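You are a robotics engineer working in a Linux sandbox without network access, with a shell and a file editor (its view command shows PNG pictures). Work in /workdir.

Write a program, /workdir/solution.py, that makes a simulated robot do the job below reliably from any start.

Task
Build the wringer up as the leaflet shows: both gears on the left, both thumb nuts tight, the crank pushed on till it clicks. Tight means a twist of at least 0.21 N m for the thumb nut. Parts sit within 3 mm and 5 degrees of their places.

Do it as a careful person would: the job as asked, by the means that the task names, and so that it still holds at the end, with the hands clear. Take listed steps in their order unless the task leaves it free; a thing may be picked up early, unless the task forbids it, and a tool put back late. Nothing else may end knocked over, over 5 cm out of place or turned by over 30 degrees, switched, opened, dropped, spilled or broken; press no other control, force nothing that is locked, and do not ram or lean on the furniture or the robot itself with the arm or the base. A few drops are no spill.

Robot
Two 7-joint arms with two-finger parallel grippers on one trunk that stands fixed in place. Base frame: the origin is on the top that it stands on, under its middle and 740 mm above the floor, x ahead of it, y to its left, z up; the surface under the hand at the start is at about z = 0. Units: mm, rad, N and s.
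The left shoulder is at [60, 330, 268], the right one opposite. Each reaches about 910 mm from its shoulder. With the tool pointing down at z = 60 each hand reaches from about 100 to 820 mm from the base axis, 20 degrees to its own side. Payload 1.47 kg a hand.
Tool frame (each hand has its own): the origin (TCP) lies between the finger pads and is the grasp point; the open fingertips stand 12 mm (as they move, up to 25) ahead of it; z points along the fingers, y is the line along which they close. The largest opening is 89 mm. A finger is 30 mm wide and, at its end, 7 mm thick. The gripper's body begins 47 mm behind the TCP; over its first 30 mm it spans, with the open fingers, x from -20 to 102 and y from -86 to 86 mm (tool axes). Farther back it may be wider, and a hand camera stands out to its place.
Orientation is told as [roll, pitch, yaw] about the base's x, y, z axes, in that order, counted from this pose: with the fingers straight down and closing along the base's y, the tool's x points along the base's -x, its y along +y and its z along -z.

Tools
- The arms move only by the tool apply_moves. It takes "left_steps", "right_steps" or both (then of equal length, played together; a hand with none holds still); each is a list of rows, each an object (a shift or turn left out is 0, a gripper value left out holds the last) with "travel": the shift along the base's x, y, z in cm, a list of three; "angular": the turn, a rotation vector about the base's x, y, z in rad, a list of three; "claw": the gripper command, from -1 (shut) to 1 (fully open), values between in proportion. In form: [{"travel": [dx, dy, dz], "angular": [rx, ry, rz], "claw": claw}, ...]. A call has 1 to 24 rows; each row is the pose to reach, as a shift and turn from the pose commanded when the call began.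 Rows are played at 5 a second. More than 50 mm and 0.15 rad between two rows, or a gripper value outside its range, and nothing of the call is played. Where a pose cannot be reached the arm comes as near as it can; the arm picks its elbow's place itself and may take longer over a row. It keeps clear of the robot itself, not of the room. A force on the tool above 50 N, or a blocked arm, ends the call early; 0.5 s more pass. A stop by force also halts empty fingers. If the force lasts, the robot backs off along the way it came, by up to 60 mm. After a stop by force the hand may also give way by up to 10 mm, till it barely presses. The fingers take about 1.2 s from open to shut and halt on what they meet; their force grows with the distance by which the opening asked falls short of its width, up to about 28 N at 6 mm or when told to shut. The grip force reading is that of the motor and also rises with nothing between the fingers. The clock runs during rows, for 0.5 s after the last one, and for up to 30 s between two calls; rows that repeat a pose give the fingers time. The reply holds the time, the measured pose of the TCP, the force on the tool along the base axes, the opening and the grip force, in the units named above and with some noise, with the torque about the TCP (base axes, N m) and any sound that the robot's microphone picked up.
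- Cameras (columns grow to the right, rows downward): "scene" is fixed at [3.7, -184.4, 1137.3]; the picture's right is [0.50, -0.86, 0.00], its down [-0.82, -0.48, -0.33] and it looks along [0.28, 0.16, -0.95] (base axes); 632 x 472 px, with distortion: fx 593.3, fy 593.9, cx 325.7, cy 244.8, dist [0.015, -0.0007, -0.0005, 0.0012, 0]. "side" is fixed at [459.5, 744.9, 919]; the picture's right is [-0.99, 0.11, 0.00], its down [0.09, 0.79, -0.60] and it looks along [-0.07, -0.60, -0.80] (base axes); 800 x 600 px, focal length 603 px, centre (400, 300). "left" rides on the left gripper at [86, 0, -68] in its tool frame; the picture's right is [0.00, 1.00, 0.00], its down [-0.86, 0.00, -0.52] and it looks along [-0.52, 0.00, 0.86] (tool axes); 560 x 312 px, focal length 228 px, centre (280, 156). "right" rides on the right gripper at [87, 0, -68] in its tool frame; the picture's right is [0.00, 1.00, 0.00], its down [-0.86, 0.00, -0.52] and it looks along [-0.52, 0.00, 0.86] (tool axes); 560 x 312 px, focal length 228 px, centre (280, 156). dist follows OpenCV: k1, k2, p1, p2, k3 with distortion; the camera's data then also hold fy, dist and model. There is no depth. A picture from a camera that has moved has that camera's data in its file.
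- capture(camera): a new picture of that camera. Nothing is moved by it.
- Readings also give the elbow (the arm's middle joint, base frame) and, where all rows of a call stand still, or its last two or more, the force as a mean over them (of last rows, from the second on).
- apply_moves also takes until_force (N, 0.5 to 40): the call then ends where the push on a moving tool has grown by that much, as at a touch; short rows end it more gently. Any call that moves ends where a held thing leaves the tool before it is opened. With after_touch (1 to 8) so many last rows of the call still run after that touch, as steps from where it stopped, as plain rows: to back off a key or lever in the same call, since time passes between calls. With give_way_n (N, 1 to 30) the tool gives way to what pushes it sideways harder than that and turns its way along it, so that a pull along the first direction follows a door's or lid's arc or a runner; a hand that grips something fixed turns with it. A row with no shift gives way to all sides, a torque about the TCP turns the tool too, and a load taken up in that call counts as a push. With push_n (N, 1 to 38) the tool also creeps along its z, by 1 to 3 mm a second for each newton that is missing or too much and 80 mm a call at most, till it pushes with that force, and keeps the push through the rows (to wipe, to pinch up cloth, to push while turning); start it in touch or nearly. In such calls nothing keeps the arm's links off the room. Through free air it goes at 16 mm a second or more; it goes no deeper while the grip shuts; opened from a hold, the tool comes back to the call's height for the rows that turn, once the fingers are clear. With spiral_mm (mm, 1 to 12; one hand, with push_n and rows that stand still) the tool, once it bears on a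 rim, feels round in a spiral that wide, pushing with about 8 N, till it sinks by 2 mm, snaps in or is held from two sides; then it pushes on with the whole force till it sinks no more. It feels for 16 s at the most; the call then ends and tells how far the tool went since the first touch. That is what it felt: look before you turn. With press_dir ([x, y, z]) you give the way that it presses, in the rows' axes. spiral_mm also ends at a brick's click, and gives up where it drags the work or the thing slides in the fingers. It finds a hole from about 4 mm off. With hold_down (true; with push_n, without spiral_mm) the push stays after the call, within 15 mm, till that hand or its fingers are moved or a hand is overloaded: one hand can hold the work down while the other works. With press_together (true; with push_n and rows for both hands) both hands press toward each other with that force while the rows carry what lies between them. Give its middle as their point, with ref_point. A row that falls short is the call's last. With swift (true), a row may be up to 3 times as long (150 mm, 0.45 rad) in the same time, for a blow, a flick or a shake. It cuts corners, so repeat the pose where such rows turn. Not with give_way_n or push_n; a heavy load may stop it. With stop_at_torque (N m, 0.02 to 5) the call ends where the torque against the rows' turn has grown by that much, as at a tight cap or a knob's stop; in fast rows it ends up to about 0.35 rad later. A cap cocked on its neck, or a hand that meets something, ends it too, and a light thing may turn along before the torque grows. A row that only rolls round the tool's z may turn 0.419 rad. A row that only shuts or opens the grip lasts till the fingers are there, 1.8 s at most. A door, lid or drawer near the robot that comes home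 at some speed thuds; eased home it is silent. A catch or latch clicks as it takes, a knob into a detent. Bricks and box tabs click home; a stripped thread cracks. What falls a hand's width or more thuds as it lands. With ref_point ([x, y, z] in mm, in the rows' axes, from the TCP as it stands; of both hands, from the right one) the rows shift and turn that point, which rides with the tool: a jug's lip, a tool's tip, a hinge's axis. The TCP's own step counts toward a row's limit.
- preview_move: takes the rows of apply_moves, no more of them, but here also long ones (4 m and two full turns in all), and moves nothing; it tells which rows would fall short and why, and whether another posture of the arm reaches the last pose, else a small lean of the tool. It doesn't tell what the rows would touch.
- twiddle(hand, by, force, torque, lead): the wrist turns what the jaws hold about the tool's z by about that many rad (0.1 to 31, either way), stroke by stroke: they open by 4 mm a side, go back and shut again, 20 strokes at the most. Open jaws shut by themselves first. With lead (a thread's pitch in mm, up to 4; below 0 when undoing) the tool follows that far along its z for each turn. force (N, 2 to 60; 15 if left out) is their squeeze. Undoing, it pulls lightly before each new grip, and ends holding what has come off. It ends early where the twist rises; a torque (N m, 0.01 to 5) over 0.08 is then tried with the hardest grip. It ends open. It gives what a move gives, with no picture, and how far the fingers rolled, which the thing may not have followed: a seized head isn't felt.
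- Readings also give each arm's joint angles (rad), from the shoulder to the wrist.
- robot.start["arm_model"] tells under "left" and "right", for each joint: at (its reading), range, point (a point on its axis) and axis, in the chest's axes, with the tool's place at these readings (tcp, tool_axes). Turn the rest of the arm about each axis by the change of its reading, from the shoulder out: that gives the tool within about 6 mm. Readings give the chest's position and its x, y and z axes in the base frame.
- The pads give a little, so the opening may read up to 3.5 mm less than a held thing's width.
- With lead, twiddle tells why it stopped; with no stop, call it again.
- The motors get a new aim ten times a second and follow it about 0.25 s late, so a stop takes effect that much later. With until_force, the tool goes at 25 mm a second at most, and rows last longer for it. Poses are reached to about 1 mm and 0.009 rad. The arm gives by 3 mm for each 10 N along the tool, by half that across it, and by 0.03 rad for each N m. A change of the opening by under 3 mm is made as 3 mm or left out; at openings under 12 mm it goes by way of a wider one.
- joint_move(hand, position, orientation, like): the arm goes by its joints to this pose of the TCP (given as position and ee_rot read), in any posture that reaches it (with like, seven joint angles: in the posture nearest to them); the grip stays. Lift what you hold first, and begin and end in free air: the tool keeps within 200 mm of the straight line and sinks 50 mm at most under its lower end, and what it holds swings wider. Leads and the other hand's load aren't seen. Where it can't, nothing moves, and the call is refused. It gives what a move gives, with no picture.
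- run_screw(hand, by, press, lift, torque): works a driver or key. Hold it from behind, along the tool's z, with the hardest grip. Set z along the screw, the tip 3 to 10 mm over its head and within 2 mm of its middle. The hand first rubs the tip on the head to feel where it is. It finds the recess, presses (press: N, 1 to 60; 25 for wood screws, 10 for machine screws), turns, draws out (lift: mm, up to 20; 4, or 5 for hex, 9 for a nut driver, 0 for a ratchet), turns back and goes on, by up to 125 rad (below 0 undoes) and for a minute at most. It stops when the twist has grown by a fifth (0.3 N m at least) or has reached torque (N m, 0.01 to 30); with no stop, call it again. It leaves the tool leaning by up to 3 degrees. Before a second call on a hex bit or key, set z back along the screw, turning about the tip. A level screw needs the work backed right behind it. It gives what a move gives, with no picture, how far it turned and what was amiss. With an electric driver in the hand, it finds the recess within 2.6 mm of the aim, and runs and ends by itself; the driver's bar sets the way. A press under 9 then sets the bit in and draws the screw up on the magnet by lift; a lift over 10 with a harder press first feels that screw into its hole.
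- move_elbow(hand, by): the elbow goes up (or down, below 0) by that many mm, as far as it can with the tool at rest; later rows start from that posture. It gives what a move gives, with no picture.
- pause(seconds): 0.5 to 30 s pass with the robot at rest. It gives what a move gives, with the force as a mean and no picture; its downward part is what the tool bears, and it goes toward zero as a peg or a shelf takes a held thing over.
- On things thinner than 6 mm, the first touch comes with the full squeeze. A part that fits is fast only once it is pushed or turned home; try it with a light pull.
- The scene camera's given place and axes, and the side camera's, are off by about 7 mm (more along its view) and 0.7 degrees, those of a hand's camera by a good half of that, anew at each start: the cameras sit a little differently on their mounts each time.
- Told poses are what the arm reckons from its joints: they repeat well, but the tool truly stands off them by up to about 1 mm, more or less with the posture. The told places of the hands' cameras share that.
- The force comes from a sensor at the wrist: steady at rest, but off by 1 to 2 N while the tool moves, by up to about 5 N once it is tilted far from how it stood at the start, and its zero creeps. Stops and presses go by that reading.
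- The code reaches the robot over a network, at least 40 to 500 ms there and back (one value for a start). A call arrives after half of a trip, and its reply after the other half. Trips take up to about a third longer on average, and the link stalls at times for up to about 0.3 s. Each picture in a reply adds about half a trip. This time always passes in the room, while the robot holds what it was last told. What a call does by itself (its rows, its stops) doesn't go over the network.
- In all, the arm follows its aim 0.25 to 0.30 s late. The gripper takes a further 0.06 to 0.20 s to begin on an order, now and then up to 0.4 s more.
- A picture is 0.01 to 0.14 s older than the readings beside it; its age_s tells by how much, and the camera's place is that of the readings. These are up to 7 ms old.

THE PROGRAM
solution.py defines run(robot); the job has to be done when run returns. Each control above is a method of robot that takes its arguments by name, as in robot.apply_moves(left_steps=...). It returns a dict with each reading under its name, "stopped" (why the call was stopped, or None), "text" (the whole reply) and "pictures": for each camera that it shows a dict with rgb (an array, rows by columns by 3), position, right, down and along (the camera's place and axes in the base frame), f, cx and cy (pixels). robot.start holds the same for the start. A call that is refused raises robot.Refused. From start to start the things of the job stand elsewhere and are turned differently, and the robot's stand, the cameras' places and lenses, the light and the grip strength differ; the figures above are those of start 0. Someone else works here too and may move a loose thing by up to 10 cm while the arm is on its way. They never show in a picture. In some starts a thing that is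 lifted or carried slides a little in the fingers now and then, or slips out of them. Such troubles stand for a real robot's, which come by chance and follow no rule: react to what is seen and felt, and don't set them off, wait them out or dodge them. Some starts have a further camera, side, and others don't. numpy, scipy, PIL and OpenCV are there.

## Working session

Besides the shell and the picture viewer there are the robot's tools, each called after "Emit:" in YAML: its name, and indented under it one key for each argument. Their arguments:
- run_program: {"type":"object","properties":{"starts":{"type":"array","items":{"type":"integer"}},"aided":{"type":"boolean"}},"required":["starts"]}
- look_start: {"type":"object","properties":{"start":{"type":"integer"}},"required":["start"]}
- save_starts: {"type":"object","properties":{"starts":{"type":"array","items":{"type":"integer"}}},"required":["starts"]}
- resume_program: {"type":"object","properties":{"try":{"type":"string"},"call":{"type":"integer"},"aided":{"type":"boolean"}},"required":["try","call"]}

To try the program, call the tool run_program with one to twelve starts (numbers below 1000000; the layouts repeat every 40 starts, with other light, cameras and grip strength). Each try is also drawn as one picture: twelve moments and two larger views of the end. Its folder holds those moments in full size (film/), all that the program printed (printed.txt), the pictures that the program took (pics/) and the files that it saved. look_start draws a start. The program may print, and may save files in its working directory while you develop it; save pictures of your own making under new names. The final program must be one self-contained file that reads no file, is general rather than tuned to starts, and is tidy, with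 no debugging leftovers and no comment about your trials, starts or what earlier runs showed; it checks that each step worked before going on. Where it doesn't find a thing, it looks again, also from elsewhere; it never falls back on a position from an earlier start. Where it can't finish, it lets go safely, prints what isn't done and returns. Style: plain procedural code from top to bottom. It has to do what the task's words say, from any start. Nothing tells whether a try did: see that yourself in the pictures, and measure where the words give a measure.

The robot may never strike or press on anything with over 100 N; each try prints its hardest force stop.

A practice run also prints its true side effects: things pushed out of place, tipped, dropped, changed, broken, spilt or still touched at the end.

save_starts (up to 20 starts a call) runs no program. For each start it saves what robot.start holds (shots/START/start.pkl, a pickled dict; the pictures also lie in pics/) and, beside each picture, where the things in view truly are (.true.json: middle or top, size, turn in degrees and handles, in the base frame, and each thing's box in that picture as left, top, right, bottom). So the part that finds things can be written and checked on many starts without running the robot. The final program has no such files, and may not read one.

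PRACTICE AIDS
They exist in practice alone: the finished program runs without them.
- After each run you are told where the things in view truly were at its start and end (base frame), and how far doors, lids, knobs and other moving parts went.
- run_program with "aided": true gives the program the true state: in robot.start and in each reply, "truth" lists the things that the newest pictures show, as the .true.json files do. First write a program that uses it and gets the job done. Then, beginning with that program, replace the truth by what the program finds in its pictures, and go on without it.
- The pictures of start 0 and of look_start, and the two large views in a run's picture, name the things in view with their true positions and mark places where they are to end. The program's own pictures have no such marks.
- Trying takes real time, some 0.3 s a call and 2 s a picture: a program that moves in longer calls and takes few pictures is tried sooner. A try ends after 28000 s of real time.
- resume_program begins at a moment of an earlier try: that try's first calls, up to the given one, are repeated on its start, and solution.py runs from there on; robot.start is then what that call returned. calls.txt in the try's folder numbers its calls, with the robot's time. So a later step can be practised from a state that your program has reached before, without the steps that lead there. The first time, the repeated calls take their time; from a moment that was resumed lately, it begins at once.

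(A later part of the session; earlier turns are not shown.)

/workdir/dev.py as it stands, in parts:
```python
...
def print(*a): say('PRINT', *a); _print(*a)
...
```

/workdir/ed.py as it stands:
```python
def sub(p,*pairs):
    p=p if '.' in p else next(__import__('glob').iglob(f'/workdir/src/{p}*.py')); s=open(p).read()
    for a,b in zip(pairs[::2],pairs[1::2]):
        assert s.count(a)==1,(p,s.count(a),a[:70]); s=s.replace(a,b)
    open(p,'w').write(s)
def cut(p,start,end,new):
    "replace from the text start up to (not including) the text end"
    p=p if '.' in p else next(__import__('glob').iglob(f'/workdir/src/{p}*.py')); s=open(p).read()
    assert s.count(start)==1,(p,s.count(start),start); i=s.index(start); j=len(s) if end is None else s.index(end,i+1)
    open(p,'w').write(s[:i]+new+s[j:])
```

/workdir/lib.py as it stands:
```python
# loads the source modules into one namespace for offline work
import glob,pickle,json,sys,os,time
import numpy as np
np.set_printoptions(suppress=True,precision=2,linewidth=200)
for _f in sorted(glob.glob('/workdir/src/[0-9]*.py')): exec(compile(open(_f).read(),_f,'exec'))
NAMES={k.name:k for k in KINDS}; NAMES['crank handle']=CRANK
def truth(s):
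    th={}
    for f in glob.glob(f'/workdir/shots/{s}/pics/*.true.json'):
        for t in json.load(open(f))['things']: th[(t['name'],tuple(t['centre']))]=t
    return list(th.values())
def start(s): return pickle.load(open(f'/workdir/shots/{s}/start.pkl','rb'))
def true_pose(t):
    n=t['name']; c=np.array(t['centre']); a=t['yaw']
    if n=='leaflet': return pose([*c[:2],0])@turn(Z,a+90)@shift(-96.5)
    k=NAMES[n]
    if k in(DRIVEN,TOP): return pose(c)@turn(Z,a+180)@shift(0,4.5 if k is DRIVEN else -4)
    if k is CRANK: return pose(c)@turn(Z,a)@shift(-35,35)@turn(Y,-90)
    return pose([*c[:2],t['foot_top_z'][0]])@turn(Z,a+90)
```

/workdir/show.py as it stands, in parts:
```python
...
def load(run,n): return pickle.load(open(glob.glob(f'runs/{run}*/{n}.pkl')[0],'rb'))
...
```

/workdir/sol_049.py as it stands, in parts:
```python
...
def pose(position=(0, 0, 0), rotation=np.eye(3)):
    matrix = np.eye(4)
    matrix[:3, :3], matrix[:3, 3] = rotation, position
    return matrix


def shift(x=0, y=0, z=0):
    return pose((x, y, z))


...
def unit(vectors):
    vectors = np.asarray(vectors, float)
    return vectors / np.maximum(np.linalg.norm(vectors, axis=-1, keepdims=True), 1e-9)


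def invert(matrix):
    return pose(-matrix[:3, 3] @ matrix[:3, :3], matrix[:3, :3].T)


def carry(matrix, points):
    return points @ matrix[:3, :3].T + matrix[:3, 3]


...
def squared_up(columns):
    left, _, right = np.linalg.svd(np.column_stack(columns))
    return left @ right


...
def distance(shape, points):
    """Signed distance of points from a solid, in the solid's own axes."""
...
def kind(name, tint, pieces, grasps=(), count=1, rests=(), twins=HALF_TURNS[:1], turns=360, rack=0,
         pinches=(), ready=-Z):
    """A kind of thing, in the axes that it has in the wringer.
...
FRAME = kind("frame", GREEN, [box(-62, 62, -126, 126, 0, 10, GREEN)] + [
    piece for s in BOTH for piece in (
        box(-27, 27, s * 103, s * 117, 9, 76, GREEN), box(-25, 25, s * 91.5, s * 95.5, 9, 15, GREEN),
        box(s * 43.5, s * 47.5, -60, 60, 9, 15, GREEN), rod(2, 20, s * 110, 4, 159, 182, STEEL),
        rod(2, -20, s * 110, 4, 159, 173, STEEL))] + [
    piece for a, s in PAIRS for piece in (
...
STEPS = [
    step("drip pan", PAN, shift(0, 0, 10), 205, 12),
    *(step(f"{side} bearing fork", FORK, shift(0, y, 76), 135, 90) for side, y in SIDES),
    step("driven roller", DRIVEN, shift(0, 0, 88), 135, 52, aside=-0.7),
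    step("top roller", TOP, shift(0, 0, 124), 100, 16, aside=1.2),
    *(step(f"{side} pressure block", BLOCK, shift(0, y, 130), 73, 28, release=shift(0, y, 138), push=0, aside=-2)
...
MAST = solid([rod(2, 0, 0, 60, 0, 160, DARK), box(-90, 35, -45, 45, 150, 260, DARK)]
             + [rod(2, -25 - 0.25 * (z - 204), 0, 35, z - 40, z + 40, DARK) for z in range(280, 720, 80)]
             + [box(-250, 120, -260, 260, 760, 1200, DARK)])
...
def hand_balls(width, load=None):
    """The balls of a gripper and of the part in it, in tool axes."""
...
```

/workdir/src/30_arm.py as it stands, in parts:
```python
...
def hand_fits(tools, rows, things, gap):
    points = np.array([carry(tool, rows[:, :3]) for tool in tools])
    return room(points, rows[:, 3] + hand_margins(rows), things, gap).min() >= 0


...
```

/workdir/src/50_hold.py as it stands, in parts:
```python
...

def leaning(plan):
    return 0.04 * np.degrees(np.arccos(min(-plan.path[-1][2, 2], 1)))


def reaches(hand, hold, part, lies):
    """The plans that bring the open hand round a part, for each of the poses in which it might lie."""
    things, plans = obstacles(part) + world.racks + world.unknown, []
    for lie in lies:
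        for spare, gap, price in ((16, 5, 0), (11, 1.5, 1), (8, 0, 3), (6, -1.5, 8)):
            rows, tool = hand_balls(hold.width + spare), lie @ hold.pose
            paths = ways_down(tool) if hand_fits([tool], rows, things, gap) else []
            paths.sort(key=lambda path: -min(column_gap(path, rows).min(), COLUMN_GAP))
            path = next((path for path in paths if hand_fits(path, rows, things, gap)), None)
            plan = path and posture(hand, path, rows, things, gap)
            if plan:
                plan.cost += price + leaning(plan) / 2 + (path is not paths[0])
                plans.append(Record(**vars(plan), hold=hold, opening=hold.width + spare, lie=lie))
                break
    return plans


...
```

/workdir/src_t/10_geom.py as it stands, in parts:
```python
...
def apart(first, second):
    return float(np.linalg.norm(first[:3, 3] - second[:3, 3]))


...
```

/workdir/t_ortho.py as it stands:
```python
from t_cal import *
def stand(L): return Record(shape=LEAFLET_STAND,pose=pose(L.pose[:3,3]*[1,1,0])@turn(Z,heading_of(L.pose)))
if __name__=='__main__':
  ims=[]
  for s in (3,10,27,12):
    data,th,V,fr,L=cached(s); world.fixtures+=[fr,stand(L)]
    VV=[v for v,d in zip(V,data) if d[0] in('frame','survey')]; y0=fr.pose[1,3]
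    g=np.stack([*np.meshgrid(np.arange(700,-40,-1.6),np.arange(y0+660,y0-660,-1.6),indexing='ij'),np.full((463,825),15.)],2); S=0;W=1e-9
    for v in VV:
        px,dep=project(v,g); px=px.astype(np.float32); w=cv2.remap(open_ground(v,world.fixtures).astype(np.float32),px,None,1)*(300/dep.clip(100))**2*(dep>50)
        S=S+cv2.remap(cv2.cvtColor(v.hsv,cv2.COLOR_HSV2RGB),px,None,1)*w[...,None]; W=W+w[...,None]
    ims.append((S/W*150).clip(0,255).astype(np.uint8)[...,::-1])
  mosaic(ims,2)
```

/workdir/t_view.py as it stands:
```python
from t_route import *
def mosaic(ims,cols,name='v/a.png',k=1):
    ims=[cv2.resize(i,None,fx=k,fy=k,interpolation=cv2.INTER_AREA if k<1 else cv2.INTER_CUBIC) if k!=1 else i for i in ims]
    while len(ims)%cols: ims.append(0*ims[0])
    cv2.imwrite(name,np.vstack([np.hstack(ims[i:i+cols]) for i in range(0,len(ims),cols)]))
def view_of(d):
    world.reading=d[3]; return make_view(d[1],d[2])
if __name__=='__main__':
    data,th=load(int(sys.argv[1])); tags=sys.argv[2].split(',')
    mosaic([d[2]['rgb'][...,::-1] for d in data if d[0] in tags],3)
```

View /workdir/v/b.png

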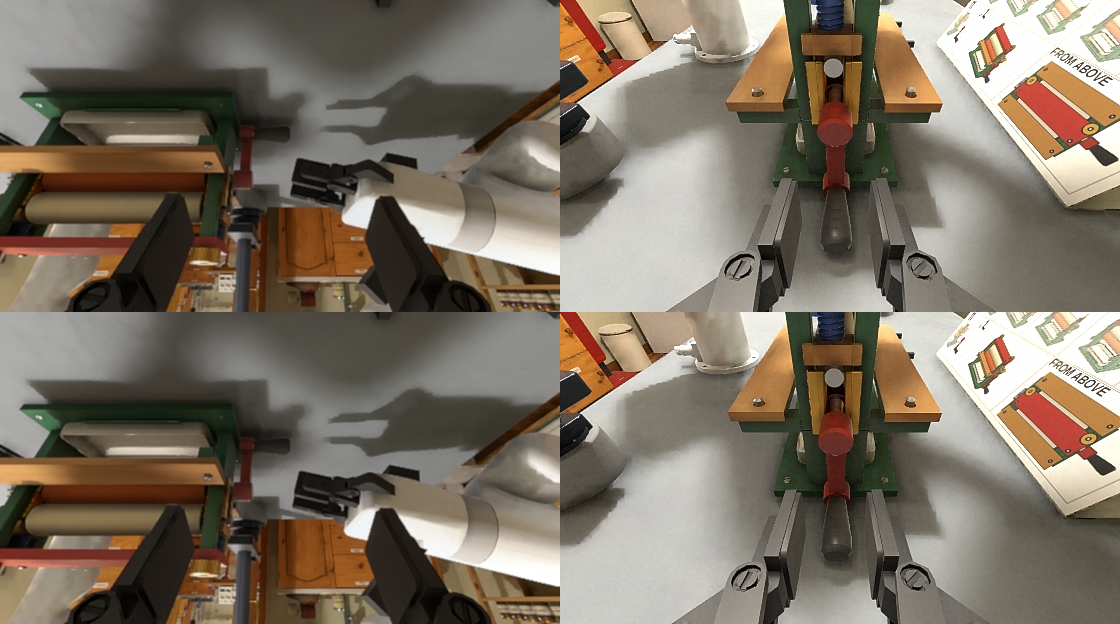

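View /workdir/runs/049_start260/film.png

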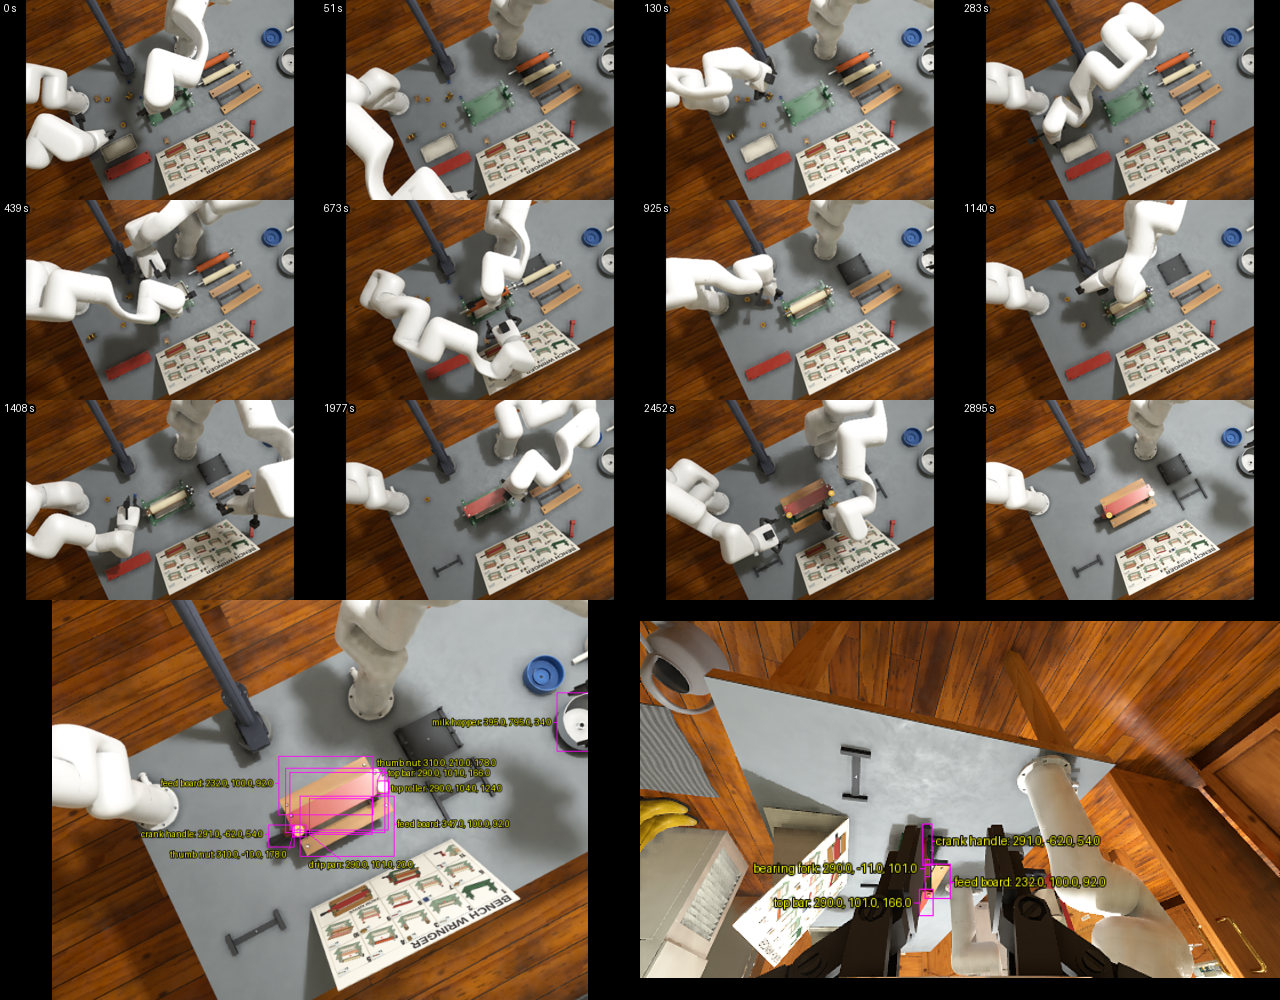

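```bash
cd /workdir && python3 - <<'EOF'
for s in range(259, 271):
    rows=[l.split() for l in open(f'runs/049_start{s}/calls.txt')]
    code={'joint_move':'J','pause':'p','capture':'c','apply_moves':'a','twiddle':'T'}
    print(s, ''.join(code.get(r[3],'?') for r in rows[-110:]), 'twiddles', [r[0] for r in rows if r[3]=='twiddle'])
EOF
tail -75 runs/049_start260/calls.txt | awk '{printf "%s:%s:%s  ", $1, $2, substr($4,1,1)}'; echo; grep -h -E "overload|50 N|force stop" runs/04[0-8]*/log.txt | cut -c1-260 | head
```

```text
259 aaaaJaaaaaJapcJpcaJpcapcaaaaaJJJJJJJaaaaaJJJapcJJJapcaJJJpcapcaaaaaJJJJJJJJJJJJJJJpccaapccaaaaaaaaaapccapccJJJ twiddles ['673', '675', '677', '679', '681', '683', '685', '749', '751', '753', '889', '891', '893']
260 aaJJJJJJJpcJJpcJJJJpcaJpcapcaaaaaJJJaaaaaJapcJpcaJJJJpcapcaaaaaJJJJJJJJJJJJJJJJJJpccaapccaaaaaaaaapccaapccJJJJ twiddles ['865', '867', '869', '906', '908', '910']
261 JJJJaaaaaJJapcJJJapcJJJpcaJpcapcaaaaaJJJaaaaaJJpcJJapcaJJJpcapcaaaaaJJJJJJJJJJJJJpccaapccaaaaaaaaaapccaapccJJJ twiddles ['608', '610', '612', '650', '652', '654']
262 aaJJJpcJJJapcaJJJpcapcaaaaaJJJJJJJJJJJJJJaaaaaJJpcJJJJJapcaJJJpcapcaaaaaJJJJJJJJJpccaapccaaaaaaaaapccaapccJJJJ twiddles ['584', '586', '588', '633', '635', '637']
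263 JpcapcaaaaaJJJJJaaaaaJJJpcJJapcaJJpcapcaaaaaJJJJJJJJJJpccapccaapccaaapccapccaaaapccaaaaaaaaaaaaaaaapccapccJJJJ twiddles ['610', '612', '614', '655', '657', '659']
264 JJaaaaaJapcJpcJJpcaJpcapcaaaaaJJJJJaaaaaJJpcJJJapcaJJJpcapcaaaaaJJJJJJJJJJJJJJJpccaapccaaaaaaaaaapccaapccJJJJJ twiddles ['570', '572', '574', '652', '655', '755', '758', '891', '893', '895']
265 JJJJJJJJJaaaaaJJapcJJapcJJJpcaJpcapcaaaaaJJJJJaaaaaJapcJJpcaJpcapcaaaaaJJJJJJJJJJpccaapccaaaaaaaaaapccapccJJJJ twiddles ['664', '666', '668', '708', '710', '712']
266 JapcJpcJpcJpcaJJpcapcaaaaaJJJJJJaaaaaJJJJpcJJJapcaJJJpcapcaaaaaJJJJJJJJJJJJJpccapccaapccaaaaaaaaaapccaapccJJJJ twiddles ['692', '694', '696', '734', '736', '738']
267 aaaJapcJpcaJpcapcaaaaaJJJJJJJJJJaaaaaJpcJJJapcaJJJpcapcaaaaaJJJJJJJJJJJJJJJJJJJpccaapccaaaaaaaaaapccaapccJJJJJ twiddles ['665', '667', '669', '710', '712', '714']
268 ccaapccaaaaapccaJJpcapcaaaaaJJJJJJJJJJaaaaaJJJpcJJapcaJJJpcapcaaaaaJJJJJJJJJJJJJJpccaapccaaaaaaaaaapccapccJJJJ twiddles ['671', '673', '675', '715', '717', '719']
269 aaaaJJaaaaaJapcJpcaJJpcapcaaaaaJJJaaaaaJJpcJJpcaJJJpcapcaaaaaJJJJJJJJJJJJJJJJJapccaapccaaaaaaaaaapccaapccJJJJJ twiddles ['731', '733', '735', '797', '799', '801']
270 pcaaaaaJJJJJaaaaaJJJpcJJJapcaJpcapcaaaaaJJJaaaaaJapcJpcaJJJpcapcaaaaaJJJJJJJJJJJJpccaapccaaaaaaaaapccaapccJJJJ twiddles ['650', '652', '654', '728', '730', '732']
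1104:2739.0:j  1105:2743.4:a  1106:2746.0:a  1107:2747.7:a  1108:2749.4:a  1109:2751.6:a  1110:2754.2:j  1111:2756.3:a  1112:2757.8:p  1113:2758.3:c  1114:2764.2:j  1115:2765.7:p  1116:2766.1:c  1117:2775.2:a  1118:2781.6:j  1119:2784.9:j  1120:2788.5:j  1121:2790.7:j  1122:2792.2:p  1123:2792.6:c  1124:2795.7:a  1125:2797.1:p  1126:2797.5:c  1127:2799.8:a  1128:2801.3:a  1129:2803.2:a  1130:2804.9:a  1131:2806.9:a  1132:2810.6:j  1133:2812.3:j  1134:2814.0:j  1135:2815.8:j  1136:2817.5:j  1137:2818.9:j  1138:2820.4:j  1139:2821.8:j  1140:2823.2:j  1141:2824.6:j  1142:2826.2:j  1143:2827.8:j  1144:2829.4:j  1145:2831.0:j  1146:2832.6:j  1147:2834.0:j  1148:2835.5:j  1149:2840.5:j  1150:2841.9:p  1151:2842.3:c  1152:2843.0:c  1153:2845.7:a  1154:2848.4:a  1155:2849.8:p  1156:2850.2:c  1157:2850.9:c  1158:2853.4:a  1159:2855.1:a  1160:2859.7:a  1161:2860.9:a  1162:2862.2:a  1163:2864.4:a  1164:2866.6:a  1165:2868.3:a  1166:2872.2:a  1167:2873.6:p  1168:2874.1:c  1169:2874.8:c  1170:2877.6:a  1171:2878.7:a  1172:2880.2:p  1173:2880.7:c  1174:2881.4:c  1175:2885.4:j  1176:2887.7:j  1177:2890.7:j  1178:2894.3:j  
```

```bash
cd /workdir && awk '$2>1030 && $2<1830 {printf "%s:%d:%s ", $1, $2, substr($4,1,1)}' runs/049_start260/calls.txt; echo; python3 - <<'EOF'
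import glob, json
fs = sorted(glob.glob('runs/049_start260/pics/*.json'), key=lambda f: int(f.split('/')[-1].split('_')[0]))
print(len(fs), json.load(open(fs[100])).keys())
for f in fs:
    n=int(f.split('/')[-1].split('_')[0])
    if 530<n<850:
        c=json.load(open(f)); print(f.split('/')[-1][:-5], [round(x) for x in c['position']], end=' | ')
EOF
grep -h -o -E "stops so far[^/]*|hardest press[^/]*" runs/04[0-8]*/log.txt | head -3; grep -n "force stops" -r runs/04*/printed.txt | head -2
```

```text
465:1031:a 466:1032:p 467:1033:c 468:1035:a 469:1036:a 470:1039:a 471:1040:a 472:1042:a 473:1044:j 474:1046:j 475:1047:j 476:1049:j 477:1050:j 478:1052:j 479:1053:j 480:1054:j 481:1064:j 482:1065:p 483:1066:c 484:1066:c 485:1068:a 486:1071:a 487:1073:p 488:1073:c 489:1074:c 490:1076:a 491:1078:a 492:1080:a 493:1081:a 494:1083:a 495:1085:p 496:1085:c 497:1086:c 498:1096:a 499:1098:j 500:1103:j 501:1105:j 502:1108:j 503:1109:p 504:1110:c 505:1115:a 506:1117:p 507:1117:c 508:1120:a 509:1121:a 510:1123:a 511:1125:a 512:1128:a 513:1130:j 514:1132:j 515:1133:j 516:1135:j 517:1136:j 518:1138:j 519:1140:j 520:1141:j 521:1142:j 522:1143:j 523:1146:j 524:1150:a 525:1152:a 526:1154:a 527:1156:a 528:1158:j 529:1159:j 530:1161:j 531:1163:j 532:1164:j 533:1166:j 534:1167:j 535:1169:j 536:1171:j 537:1176:a 538:1179:a 539:1180:a 540:1182:a 541:1185:a 542:1190:j 543:1192:a 544:1194:p 545:1194:c 546:1198:j 547:1201:j 548:1203:p 549:1203:c 550:1213:a 551:1215:j 552:1217:p 553:1217:c 554:1222:a 555:1223:p 556:1224:c 557:1226:a 558:1228:a 559:1230:a 560:1231:a 561:1234:a 562:1240:j 563:1242:a 564:1244:p 565:1244:c 566:1249:j 567:1251:j 568:1253:p 569:1253:c 570:1257:j 571:1260:j 572:1261:p 573:1262:c 574:1266:a 575:1268:j 576:1269:p 577:1270:c 578:1273:a 579:1274:p 580:1275:c 581:1277:a 582:1279:a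 583:1281:a 584:1282:a 585:1284:a 586:1286:j 587:1290:j 588:1292:a 589:1294:p 590:1294:c 591:1300:j 592:1301:p 593:1302:c 594:1304:j 595:1306:j 596:1308:p 597:1308:c 598:1317:a 599:1319:j 600:1326:j 601:1327:p 602:1328:c 603:1331:a 604:1333:p 605:1333:c 606:1335:a 607:1337:a 608:1339:a 609:1343:j 610:1345:j 611:1347:p 612:1347:c 613:1350:j 614:1353:j 615:1359:j 616:1362:j 617:1364:a 618:1366:p 619:1366:c 620:1370:j 621:1372:j 622:1373:p 623:1374:c 624:1383:a 625:1387:j 626:1389:j 627:1394:j 628:1396:p 629:1396:c 630:1400:a 631:1401:a 632:1403:a 633:1407:j 634:1409:j 635:1411:p 636:1411:c 637:1417:j 638:1420:j 639:1421:p 640:1422:c 641:1427:j 642:1430:j 643:1432:p 644:1432:c 645:1441:a 646:1445:j 647:1449:j 648:1450:p 649:1451:c 650:1454:a 651:1455:p 652:1456:c 653:1458:a 654:1460:a 655:1462:a 656:1466:j 657:1468:j 658:1471:a 659:1472:p 660:1473:c 661:1476:j 662:1478:j 663:1481:j 664:1482:j 665:1485:a 666:1486:p 667:1487:c 668:1489:j 669:1493:j 670:1495:p 671:1495:c 672:1502:j 673:1504:j 674:1505:p 675:1506:c 676:1508:j 677:1510:j 678:1512:p 679:1512:c 680:1545:a 681:1547:j 682:1549:j 683:1550:p 684:1551:c 685:1554:a 686:1555:p 687:1556:c 688:1558:a 689:1559:a 690:1561:a 691:1563:a 692:1565:a 693:1567:j 694:1569:j 695:1571:j 696:1575:a 697:1577:a 698:1579:a 699:1581:a 700:1583:a 701:1585:j 702:1587:a 703:1589:p 704:1589:c 705:1591:j 706:1595:j 707:1599:j 708:1601:j 709:1603:p 710:1603:c 711:1611:a 712:1614:j 713:1616:p 714:1616:c 715:1619:a 716:1621:p 717:1621:c 718:1624:a 719:1625:a 720:1627:a 721:1629:a 722:1631:a 723:1633:j 724:1636:j 725:1638:j 726:1640:j 727:1645:a 728:1647:a 729:1649:a 730:1651:a 731:1653:a 732:1656:j 733:1657:j 734:1660:a 735:1661:p 736:1661:c 737:1666:j 738:1667:p 739:1668:c 740:1672:a 741:1676:j 742:1678:p 743:1678:c 744:1681:a 745:1683:p 746:1683:c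 747:1685:a 748:1687:a 749:1689:a 750:1691:a 751:1693:a 752:1694:j 753:1696:j 754:1697:j 755:1699:j 756:1700:j 757:1701:j 758:1703:j 759:1711:j 760:1714:j 761:1718:j 762:1720:p 763:1720:c 764:1721:c 765:1723:a 766:1725:a 767:1727:p 768:1727:c 769:1728:c 770:1730:a 771:1732:a 772:1734:a 773:1736:a 774:1738:a 775:1739:p 776:1739:c 777:1740:c 778:1743:a 779:1746:j 780:1749:j 781:1750:p 782:1751:c 783:1754:a 784:1755:p 785:1756:c 786:1758:a 787:1759:a 788:1761:a 789:1763:a 790:1765:a 791:1768:j 792:1772:j 793:1774:j 794:1776:j 795:1777:j 796:1779:j 797:1780:j 798:1782:j 799:1783:j 800:1793:j 801:1794:p 802:1795:c 803:1795:c 804:1797:a 805:1799:a 806:1800:p 807:1801:c 808:1802:c 809:1803:a 810:1806:a 811:1808:a 812:1809:a 813:1811:a 814:1812:p 815:1813:c 816:1814:c 817:1818:j 818:1821:j 819:1824:j 820:1825:p 821:1826:c 822:1829:j 
226 dict_keys(['position', 'right', 'down', 'along', 'f', 'cx', 'cy', 'age_s'])
535_right [146, 63, 214] | 536_left [403, 210, 279] | 540_right [146, 63, 214] | 541_left [403, 211, 232] | 549_right [146, 63, 214] | 550_left [404, 212, 280] | 557_left [240, -120, 170] | 560_left [204, -100, 89] | 599_left [109, -54, 205] | 604_left [179, -125, 157] | 608_left [241, -119, 170] | 611_left [206, -100, 90] | 620_left [169, -98, 382] | 624_left [135, -70, 205] | 628_left [204, -140, 157] | 633_left [175, -153, 153] | 636_left [172, -147, 108] | 646_left [159, -132, 382] | 649_left [166, -70, 205] | 653_left [233, 30, 184] | 658_left [229, -76, 221] | 661_left [207, -61, 175] | 669_right [164, 28, 375] | 676_left [166, -68, 204] | 680_left [232, 32, 184] | 686_right [229, -77, 220] | 694_left [164, -97, 382] | 698_left [138, -57, 205] | 702_left [230, 33, 185] | 707_left [226, -81, 220] | 710_left [205, -62, 176] | 718_right [163, 28, 375] | 726_left [80,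 -175, 205] | 730_left [182, -243, 184] | 734_left [166, -67, 205] | 738_left [232, 32, 184] | 743_left [240, -78, 180] | 746_left [240, -76, 134] | 764_left [201, 115, 205] | 770_right [86, 88, 177] | 774_right [174, 237, 108] | 777_right [172, 221, 63] | 798_right [174, 195, 196] | 801_right [113, 95, 176] | 805_right [218, 236, 188] | 808_right [218, 234, 143] | 825_left [290, 204, 216] | 826_right [377, -10, 313] | 830_left [290, 204, 216] | 831_right [376, -11, 267] | 839_left [290, 204, 216] | 840_right [376, -11, 313] | 845_right [484, -142, 186] | 848_right [484, -143, 141] | 
```

```bash
cd /workdir && cmp solution.py sol_049.py && cat > solution.py <<'EOF'
def run(robot):
    print(robot.start["text"])
EOF
```

```text
(no output)
```

Emit:
resume_program:
  try: "049_start260"
  call: 537

```text
start 260: the program ran to its end; ended at 1177 s after 0 calls; force stops 0; side effects: wr spring1 is still touched; picture: runs/050_start260/film.png
truly, at the start (base frame, mm): drip pan middle [376.0, -234.0, 10.0], turned -91.0 degrees; bearing fork middle [257.0, -330.0, 25.0], turned 180.0 degrees; bearing fork middle [157.0, -62.0, 25.0], turned 31.0 degrees; driven roller middle [199.0, 411.0, 30.0], turned -180.0 degrees; top roller middle [273.0, 419.0, 30.0], turned -180.0 degrees; pressure block middle [457.0, 5.0, 11.0], turned -106.0 degrees; pressure block middle [85.0, -224.0, 11.0], turned -89.0 degrees; pressure spring middle [187.0, -12.0, 9.0], turned 99.0 degrees; pressure spring middle [83.0, -32.0, 9.0], turned 116.0 degrees; top bar middle [479.0, -229.0, 17.0], turned -93.0 degrees; feed board middle [347.0, 451.0, 16.0], turned -88.0 degrees; feed board middle [445.0, 463.0, 16.0], turned -85.0 degrees; thumb nut middle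 [114.0, -177.0, 7.0], turned -51.0 degrees; thumb nut middle [277.0, -162.0, 7.0], turned 87.0 degrees; crank handle middle [595.0, 414.0, 12.0], turned -36.0 degrees; leaflet middle [594.0, 128.0, 133.0], turned -91.0 degrees
truly, at the end (base frame, mm): drip pan middle [290.0, 101.0, 20.0], turned -90.0 degrees; bearing fork middle [290.0, -11.0, 101.0], turned -90.0 degrees; bearing fork middle [290.0, 210.0, 101.0], turned 90.0 degrees; driven roller middle [290.0, 95.0, 88.0], turned 0.0 degrees; top roller middle [291.0, 104.0, 124.0], turned 0.0 degrees; pressure block middle [290.0, 210.0, 141.0], turned -90.0 degrees; pressure block middle [290.0, -10.0, 141.0], turned -90.0 degrees; pressure spring middle [288.0, 211.0, 150.0], turned -140.0 degrees; pressure spring middle [90.0, -35.0, 24.0], turned 118.0 degrees; top bar middle [479.0, -229.0, 17.0], turned -93.0 degrees; feed board middle [347.0, 451.0, 16.0], turned -88.0 degrees; feed board middle [445.0, 463.0, 16.0], turned -85.0 degrees; thumb nut middle [114.0, -177.0, 7.0], turned -51.0 degrees; thumb nut middle [277.0, -162.0, 7.0], turned 87.0 degrees; crank handle middle [595.0, 414.0, 12.0], turned -36.0 degrees
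time: 1176.6
left_position: [100.8, -40.8, 46.6]
left_ee_rot: [0.0, -0.475, 2.625]
left_ft_force: [0.5, 0.1, 0.0]
left_moment: [-0.02, 0.05, 0.05]
left_gripper_width: 16.5
left_grasp_force: 28.1
left_joint angles: [1.187, 0.258, 0.106, 2.293, 0.365, 0.972, 0.511]
left_elbow: [102.0, 212.0, 538.0]
right_position: [385.0, -573.5, 383.5]
right_ee_rot: [0.089, -0.326, 1.847]
right_ft_force: [0.1, 0.6, -0.2]
right_moment: [-0.03, 0.02, -0.01]
right_gripper_width: 88.8
right_grasp_force: 0.0
right_joint angles: [1.307, -0.15, -1.906, 1.499, 0.0, 1.899, 0.702]
right_elbow: [92.0, -402.0, 555.0]
left joints allow a turn about the tool's z of: [3.665, -2.618]
chest position: [0.2, 0.0, 267.9]
chest axes: [[1.0, 0.0, 0.0], [0.0, 1.0, 0.0], [0.0, 0.0, 1.0]]
```

```bash
cd /workdir && cp sol_049.py solution.py && python3 - <<'EOF'
import cv2, numpy as np
d='runs/049_start260/pics/'
names='557_left 560_left 599_left 604_left 608_left 611_left 624_left 628_left 633_left 636_left 649_left 653_left 658_left 661_left 676_left 680_left 686_right 698_left 702_left 707_left 710_left 734_left 743_left 746_left'.split()
ims=[]
for n in names:
    im=cv2.resize(cv2.imread(d+n+'.png'),(420,234)); cv2.putText(im,n,(4,16),0,0.55,(0,255,255),2); ims.append(im)
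cv2.imwrite('v/b.png', np.vstack([np.hstack(ims[i:i+4]) for i in range(0,24,4)]))
EOF
```

```text
(no output)
```

View /workdir/v/b.png

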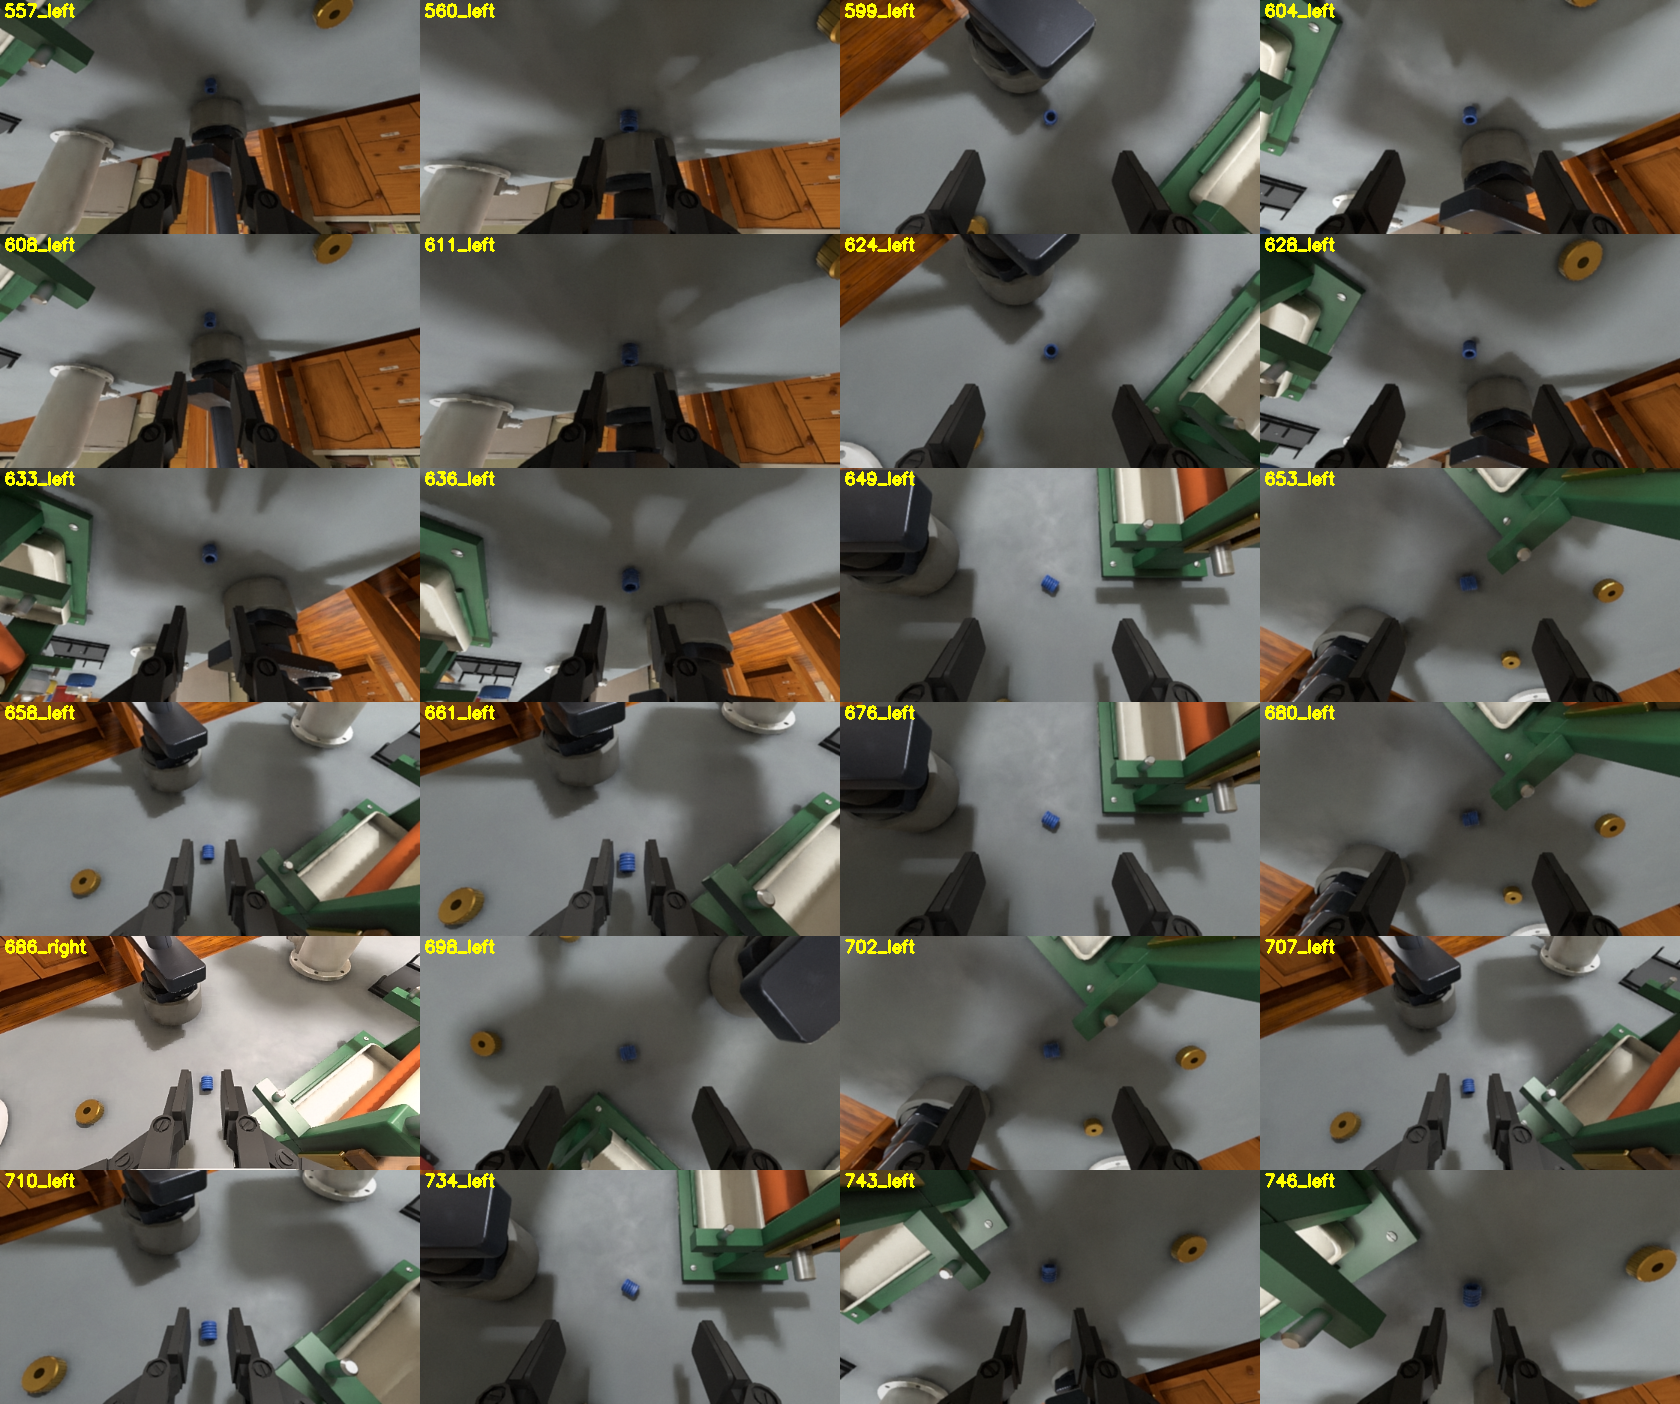

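```bash
cd /workdir && cat > t_x.py <<'EOF'
import json, pickle, numpy as np, glob
import sol_049 as S
from sol_049 import *
np.set_printoptions(suppress=True, precision=1, linewidth=200)
def cam(n):
    c=json.load(open(f'runs/049_start260/pics/{n}.json')); return pose(c['position'], np.column_stack([c['right'],c['down'],c['along']]))
st=pickle.load(open(glob.glob('shots/*/start.pkl')[0],'rb'))
lens=pose([86,0,-68], squared_up(np.array([[0,1,0],[-0.86,0,-0.52],[-0.52,0,0.86]])))
print(lens)
F=shift(290,100,0)
things={'frame':Record(shape=FRAME.shape,pose=F)}
for s in STEPS[:8]: things[s.name]=Record(shape=s.kind.shape,pose=F@s.seat)
things['mast']=Record(shape=MAST,pose=np.eye(4))
for a,b in (('658_left','661_left'),('707_left','710_left'),('686_right',None)):
    A=cam(a)@invert(lens); print(a, A[:3,3], 'z',A[:3,2].round(2).tolist(),'y',A[:3,1].round(2).tolist())
    if not b: continue
    B=cam(b)@invert(lens); print(b, B[:3,3])
    d=unit((B-A)[:3,3]); rows=hand_balls(32)
    for k in range(0,60,8):
        T=pose(d*k)@B; P=carry(T,rows[:,:3]); out=[]
        for n,t in things.items():
            g=distance(t.shape,carry(invert(t.pose),P))-rows[:,3]; i=g.argmin(); out.append((round(g[i],1),n,rows[i].round().tolist()))
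        print(k,T[:3,3],sorted(out)[:2])
EOF
python3 t_x.py
```

```text
[[  0.   -0.9  -0.5  86. ]
 [  1.    0.    0.    0. ]
 [  0.   -0.5   0.9 -68. ]
 [  0.    0.    0.    1. ]]
658_left [212.1 -64.6 112.8] z [-0.74, 0.49, -0.47] y [0.55, 0.83, 0.0]
661_left [189.9 -49.3  67.2]
0 [189.9 -49.3  67.2] [(np.float64(-3.0), 'frame', [0.0, 62.0, -47.0, 8.0]), (np.float64(4.8), 'right bearing fork', [0.0, 62.0, -47.0, 8.0])]
8 [186.6 -47.   60.4] [(np.float64(-5.6), 'frame', [0.0, 62.0, -47.0, 8.0]), (np.float64(5.9), 'driven roller', [0.0, 27.0, -80.0, 27.0])]
16 [183.2 -44.7  53.5] [(np.float64(-7.9), 'frame', [0.0, 62.0, -47.0, 8.0]), (np.float64(6.0), 'driven roller', [0.0, 27.0, -80.0, 27.0])]
24 [179.9 -42.3  46.6] [(np.float64(-2.7), 'frame', [0.0, 62.0, -47.0, 8.0]), (np.float64(7.8), 'driven roller', [0.0, 27.0, -80.0, 27.0])]
32 [176.5 -40.   39.7] [(np.float64(1.2), 'frame', [15.0, 46.0, -53.0, 6.0]), (np.float64(11.0), 'driven roller', [0.0, 27.0, -80.0, 27.0])]
40 [173.2 -37.7  32.8] [(np.float64(-0.1), 'frame', [15.0, 46.0, -53.0, 6.0]), (np.float64(11.0), 'driven roller', [0.0, 12.0, -127.0, 38.0])]
48 [169.8 -35.4  25.9] [(np.float64(4.4), 'frame', [15.0, 46.0, -53.0, 6.0]), (np.float64(9.6), 'driven roller', [0.0, 12.0, -127.0, 38.0])]
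56 [166.5 -33.1  19. ] [(np.float64(9.3), 'driven roller', [0.0, 12.0, -127.0, 38.0]), (np.float64(10.7), 'frame', [0.0, 27.0, -80.0, 27.0])]
707_left [210.1 -68.4 112.4] z [-0.7, 0.54, -0.46] y [0.61, 0.79, -0.0]
710_left [188.7 -50.7  68. ]
0 [188.7 -50.7  68. ] [(np.float64(-1.3), 'frame', [0.0, 62.0, -47.0, 8.0]), (np.float64(6.2), 'right bearing fork', [0.0, 62.0, -47.0, 8.0])]
8 [185.4 -48.   61.2] [(np.float64(-4.5), 'frame', [0.0, 62.0, -47.0, 8.0]), (np.float64(7.9), 'driven roller', [0.0, 27.0, -80.0, 27.0])]
16 [182.2 -45.3  54.5] [(np.float64(-7.2), 'frame', [0.0, 62.0, -47.0, 8.0]), (np.float64(7.6), 'driven roller', [0.0, 27.0, -80.0, 27.0])]
24 [178.9 -42.6  47.7] [(np.float64(-4.1), 'frame', [0.0, 62.0, -47.0, 8.0]), (np.float64(8.8), 'driven roller', [0.0, 27.0, -80.0, 27.0])]
32 [175.6 -39.9  40.9] [(np.float64(1.1), 'frame', [15.0, 46.0, -53.0, 6.0]), (np.float64(11.6), 'driven roller', [0.0, 27.0, -80.0, 27.0])]
40 [172.3 -37.2  34.1] [(np.float64(-1.3), 'frame', [15.0, 46.0, -53.0, 6.0]), (np.float64(10.9), 'driven roller', [0.0, 12.0, -127.0, 38.0])]
48 [169.1 -34.5  27.3] [(np.float64(2.6), 'frame', [15.0, 46.0, -53.0, 6.0]), (np.float64(9.0), 'driven roller', [0.0, 12.0, -127.0, 38.0])]
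56 [165.8 -31.7  20.5] [(np.float64(8.2), 'driven roller', [0.0, 12.0, -127.0, 38.0]), (np.float64(8.7), 'frame', [0.0, 27.0, -80.0, 27.0])]
686_right [212.3 -65.9 112.6] z [-0.74, 0.48, -0.47] y [0.55, 0.84, -0.0]
```

```bash
cd /workdir && cp -r src src_bak9 && cat > e.py <<'EOF'
from ed import *
sub('50', '''def leaning(plan):''', '''def swept(path):
    """Poses along a path, so close together that no thin thing lies unnoticed between two of them."""
    return [stop for start, end in itertools.pairwise(path)
            for stop in np.linspace(start, end, int(apart(start, end) / 10) + 1, endpoint=False)]


def leaning(plan):''')
sub('50', '''            path = next((path for path in paths if hand_fits(path, rows, things, gap)), None)
''', '''            path = next((path for path in paths if hand_fits(path, rows, things, gap)
                         and hand_fits(swept(path), rows, things, min(gap, 1.5))), None)
''')
EOF
PYTHONPATH=. python3 e.py && cat src/[0-9]*.py > sol_new.py && cat t_plan.py && tail -5 plan_new.txt && ls shots | wc -l && ls shots | sort -n | tr '\n' ' '
```

```text
from t_ortho import *
def scene(s):
    st=start(s); wake_up(Record(start=st)); th=truth(s)
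    for f in glob.glob(f'runs/008_start{s}/data.pkl'): th=pickle.load(open(f,'rb'))[2]
    lf=next(t for t in th if t['name']=='leaflet'); dr=next(t for t in th if t['name']=='driven roller')
    x,y=round(dr['centre'][0]+90,-1),round(dr['centre'][1]-311,-1)
    world.frame=Record(shape=FRAME.shape,pose=shift(x,y)); world.leaflet=Record(shape=LEAFLET_STAND,pose=true_pose(lf)@turn(Y,28))
    world.fixtures+=[world.frame,world.leaflet]; world.unknown=[Record(shape=solid([box(220,1200,y+q*WORK_SPAN,y+q*2000,0,270,DARK) for q in (1,)]),pose=np.eye(4))]
    c=map_cells(0); world.table=(c[...,0]<700)&(c[...,1]>y-490)
    world.parts=[new_part(k) for k in KINDS for _ in range(k.count)]
    for t in th:
        if t['name'] in NAMES:
            p=true_pose(t)
            if t['name']=='feed board' and t.get('tilt',0)>15: p=pose(t['centre'])@turn(Y,-t['tilt'])@shift(z=-4)
            claim(new_part(NAMES[t['name']],p))
def deg(pl): return f'{np.degrees(np.arccos(min(-pl.path[0][2,2],1))):.0f}'
def dry(st,spares):
    "the planning of fetch without the robot"
    offers=[(h,hold,pl) for h in HANDS for hold in st.kind.grasps if (pl:=fittings(h,hold,st))]
    if not offers: return spares[0],f'NOOFFER({st.name})'
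    o=''; t1=time.time()
    for left in (3,2,1,0):
        ch=[(*pr,p) for p in spares if (pr:=plan_transfer(p,p.pose,offers))]; best=min(ch,key=lambda c:c[0],default=None)
        if left and not is_handy(best,offers):
            pr,p=next(((pr,p) for p in spares if (pr:=plan_relay(p,offers))),(None,None))
            if not pr and best is None: pr,p=next(((pr,p) for p in spares if (pr:=plan_rescue(p))),(None,None)); o+='X'*bool(pr)
            if pr:
                o+=f'R{pr[0].hand[0]}[{pr[0].cost:.1f} g{min(column_gap(pr[0].path,pr[0].rows).min(),99):.0f}]{deg(pr[0])}/{deg(pr[1])}>'; o+=f'h{pr[0].hold.lift}' if pr[0].hold.lift else ''; p.pose=shift(z=-pr[0].hold.lift)@pr[1].lie; continue
        if best is None: return spares[0],o+f'FAIL({st.name})'
        g=column_gap(best[1].path,best[1].rows).min()
        return best[3],o+f'{best[1].hand[0]}{best[0]:.1f}'+(f'(g{g:.0f})' if g<18 else '')+(f':{time.time()-t1:.0f}s' if time.time()-t1>8 else '')
if __name__=='__main__':
  for s in map(int,sys.argv[1:]):
    try: scene(s)
    except StopIteration: continue
    out=[]; t0=time.time()
    for st in STEPS:
        spares=[p for p in world.parts if p.kind is st.kind and not p.fitted and p.sure]
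        if not spares: out.append('?'); continue
        p,o=dry(st,spares); out.append(o)
        p.fitted=True; p.pose=world.frame.pose@st.seat
    print(s,world.frame.pose[:2,3],' '.join(out),round(time.time()-t0),flush=True)
27 [290. 100.] l0.8 r0.8 l0.7 l4.3 l1.1 l2.2(g16) Rl[0.9 g15]20/20>l0.6 r0.8 Rl[10.9 g1]27/27>l0.5:15s r0.6 l0.5 l0.4 l4.6 Rl[0.2 g99]0/0>Rl[0.7 g99]20/20>Rl[0.7 g99]20/20>FAIL(far feed board) Rl[0.7 g99]20/20>Rl[3.5 g99]20/70>r5.5 76
29 [340.  50.] r0.6 l2.5(g8) Rl[0.5 g99]20/20>r0.4 r1.0 l1.0 l0.6(g10) Rr[0.3 g85]0/0>r0.8 l0.5 l0.5 r0.6 l0.5(g12) Rl[0.6 g41]20/20>l0.4:19s l2.5 l1.7 Rl[0.2 g99]0/0>Rl[0.9 g99]20/70>r5.9:23s 79
30 [290. 100.] l0.6 r6.1(g13) Rr[0.8 g12]20/20>r0.6 l4.3 l1.1 r3.4 Rr[2.8 g8]27/27>r0.5 r1.9 l0.6 r0.6 l0.5 Rl[0.9 g10]20/20>l0.4:16s l4.6 l2.2 Rl[0.2 g99]0/0>Rl[0.6 g99]20/70>r6.1 47
34 [340.  50.] r0.5 l0.4 l0.7 r1.0 l1.0 l0.6(g11) l0.8 l0.4 r0.4 r0.6 Rl[1.1 g12]20/20>l0.4:27s Rr[4.2 g7]62/62>l0.3:9s l2.5 l1.7 Rl[0.1 g99]0/0>Rl[0.5 g99]20/70>r5.9 58
22 [290.  50.] r0.6 l1.4 l0.5 l4.8 r1.0 l0.7 l2.1 l0.6(g13) r0.5 r0.6 l0.6 l0.9(g10) l3.6 l3.4 Rl[0.8 g99]20/20>Rr[0.8 g99]20/70>r9.4 34
40
0 1 2 3 4 5 6 7 8 9 10 11 12 13 14 15 16 17 18 19 20 21 22 23 24 25 26 27 28 29 30 31 32 33 34 35 36 37 38 39 
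```

```bash
cd /workdir && head -8 t_ortho.py; grep -n "solution" t_*.py lib.py | head; head -3 plan_old.txt; wc -l plan_old.txt; grep -c FAIL plan_old.txt
```

```text
from t_cal import *
def stand(L): return Record(shape=LEAFLET_STAND,pose=pose(L.pose[:3,3]*[1,1,0])@turn(Z,heading_of(L.pose)))
if __name__=='__main__':
  ims=[]
  for s in (3,10,27,12):
    data,th,V,fr,L=cached(s); world.fixtures+=[fr,stand(L)]
    VV=[v for v,d in zip(V,data) if d[0] in('frame','survey')]; y0=fr.pose[1,3]
    g=np.stack([*np.meshgrid(np.arange(700,-40,-1.6),np.arange(y0+660,y0-660,-1.6),indexing='ij'),np.full((463,825),15.)],2); S=0;W=1e-9
t_unused.py:2:s=open('solution.py').read(); t=ast.parse(s)
0 [340.  50.] l0.6 l0.4 r0.4 r1.0 l1.0 r0.6 l0.8(g14) l0.4 l0.5 r0.6 l0.5(g16) Rl[0.8 g18]20/20>l0.4:10s l2.5 l1.7 Rl[0.7 g99]20/20>Rl[3.7 g99]20/70>r6.8 31
1 [340.  50.] r0.6 l0.6 l2.1 r1.0 l1.0 r0.7 l2.0 l0.4 r1.7 r0.6 l0.4 l0.4 l2.5 l1.7 Rl[0.7 g99]20/20>Rl[3.7 g99]20/70>r6.8 20
3 [ 290. -100.] r0.7 l0.8 r4.8 r0.6 r0.6 l0.8 l3.0(g11) l0.5 l0.7(g17) r0.6 Rl[0.6 g65]20/20>l0.6:23s Rr[0.8 g88]35/35>l1.3:12s l1.9 r1.6 Rl[0.8 g99]20/20>Rl[1.7 g99]20/70>r6.3 53
37 plan_old.txt
1
```

```bash
cd /workdir && grep -n -E "import|exec" t_cal.py t_det.py t_map.py lib.py xlib.py 2>/dev/null | head -20; grep FAIL plan_old.txt; cut -d' ' -f1 plan_old.txt | tr '\n' ' '
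```

```text
t_cal.py:1:from t_view import *
t_cal.py:2:from t_det import overlay
t_det.py:1:from lib import *
t_map.py:1:from t_ortho import *
t_map.py:2:import lib
lib.py:2:import glob,pickle,json,sys,os,time
lib.py:3:import numpy as np
lib.py:5:for _f in sorted(glob.glob('/workdir/src/[0-9]*.py')): exec(compile(open(_f).read(),_f,'exec'))
xlib.py:1:import numpy as np, pickle, cv2
xlib.py:2:from scipy.spatial.transform import Rotation as Rot
xlib.py:42:import time
27 [290. 100.] l0.8 r0.8 l0.7 l4.3 l1.1 l2.2 Rl[0.9 g23]20/20>l0.6 r0.8 Rl[7.8 g6]27/27>l0.5:15s r0.6 l0.5 l0.4 l4.6 Rl[0.2 g99]0/0>Rl[0.7 g99]20/20>Rl[0.7 g99]20/20>FAIL(far feed board) Rl[0.7 g99]20/20>Rl[3.5 g99]20/70>r5.5 62
0 1 3 4 5 6 7 8 9 10 11 12 13 14 15 16 17 18 19 20 21 22 23 24 25 26 27 29 30 31 32 34 35 36 37 38 39 
```

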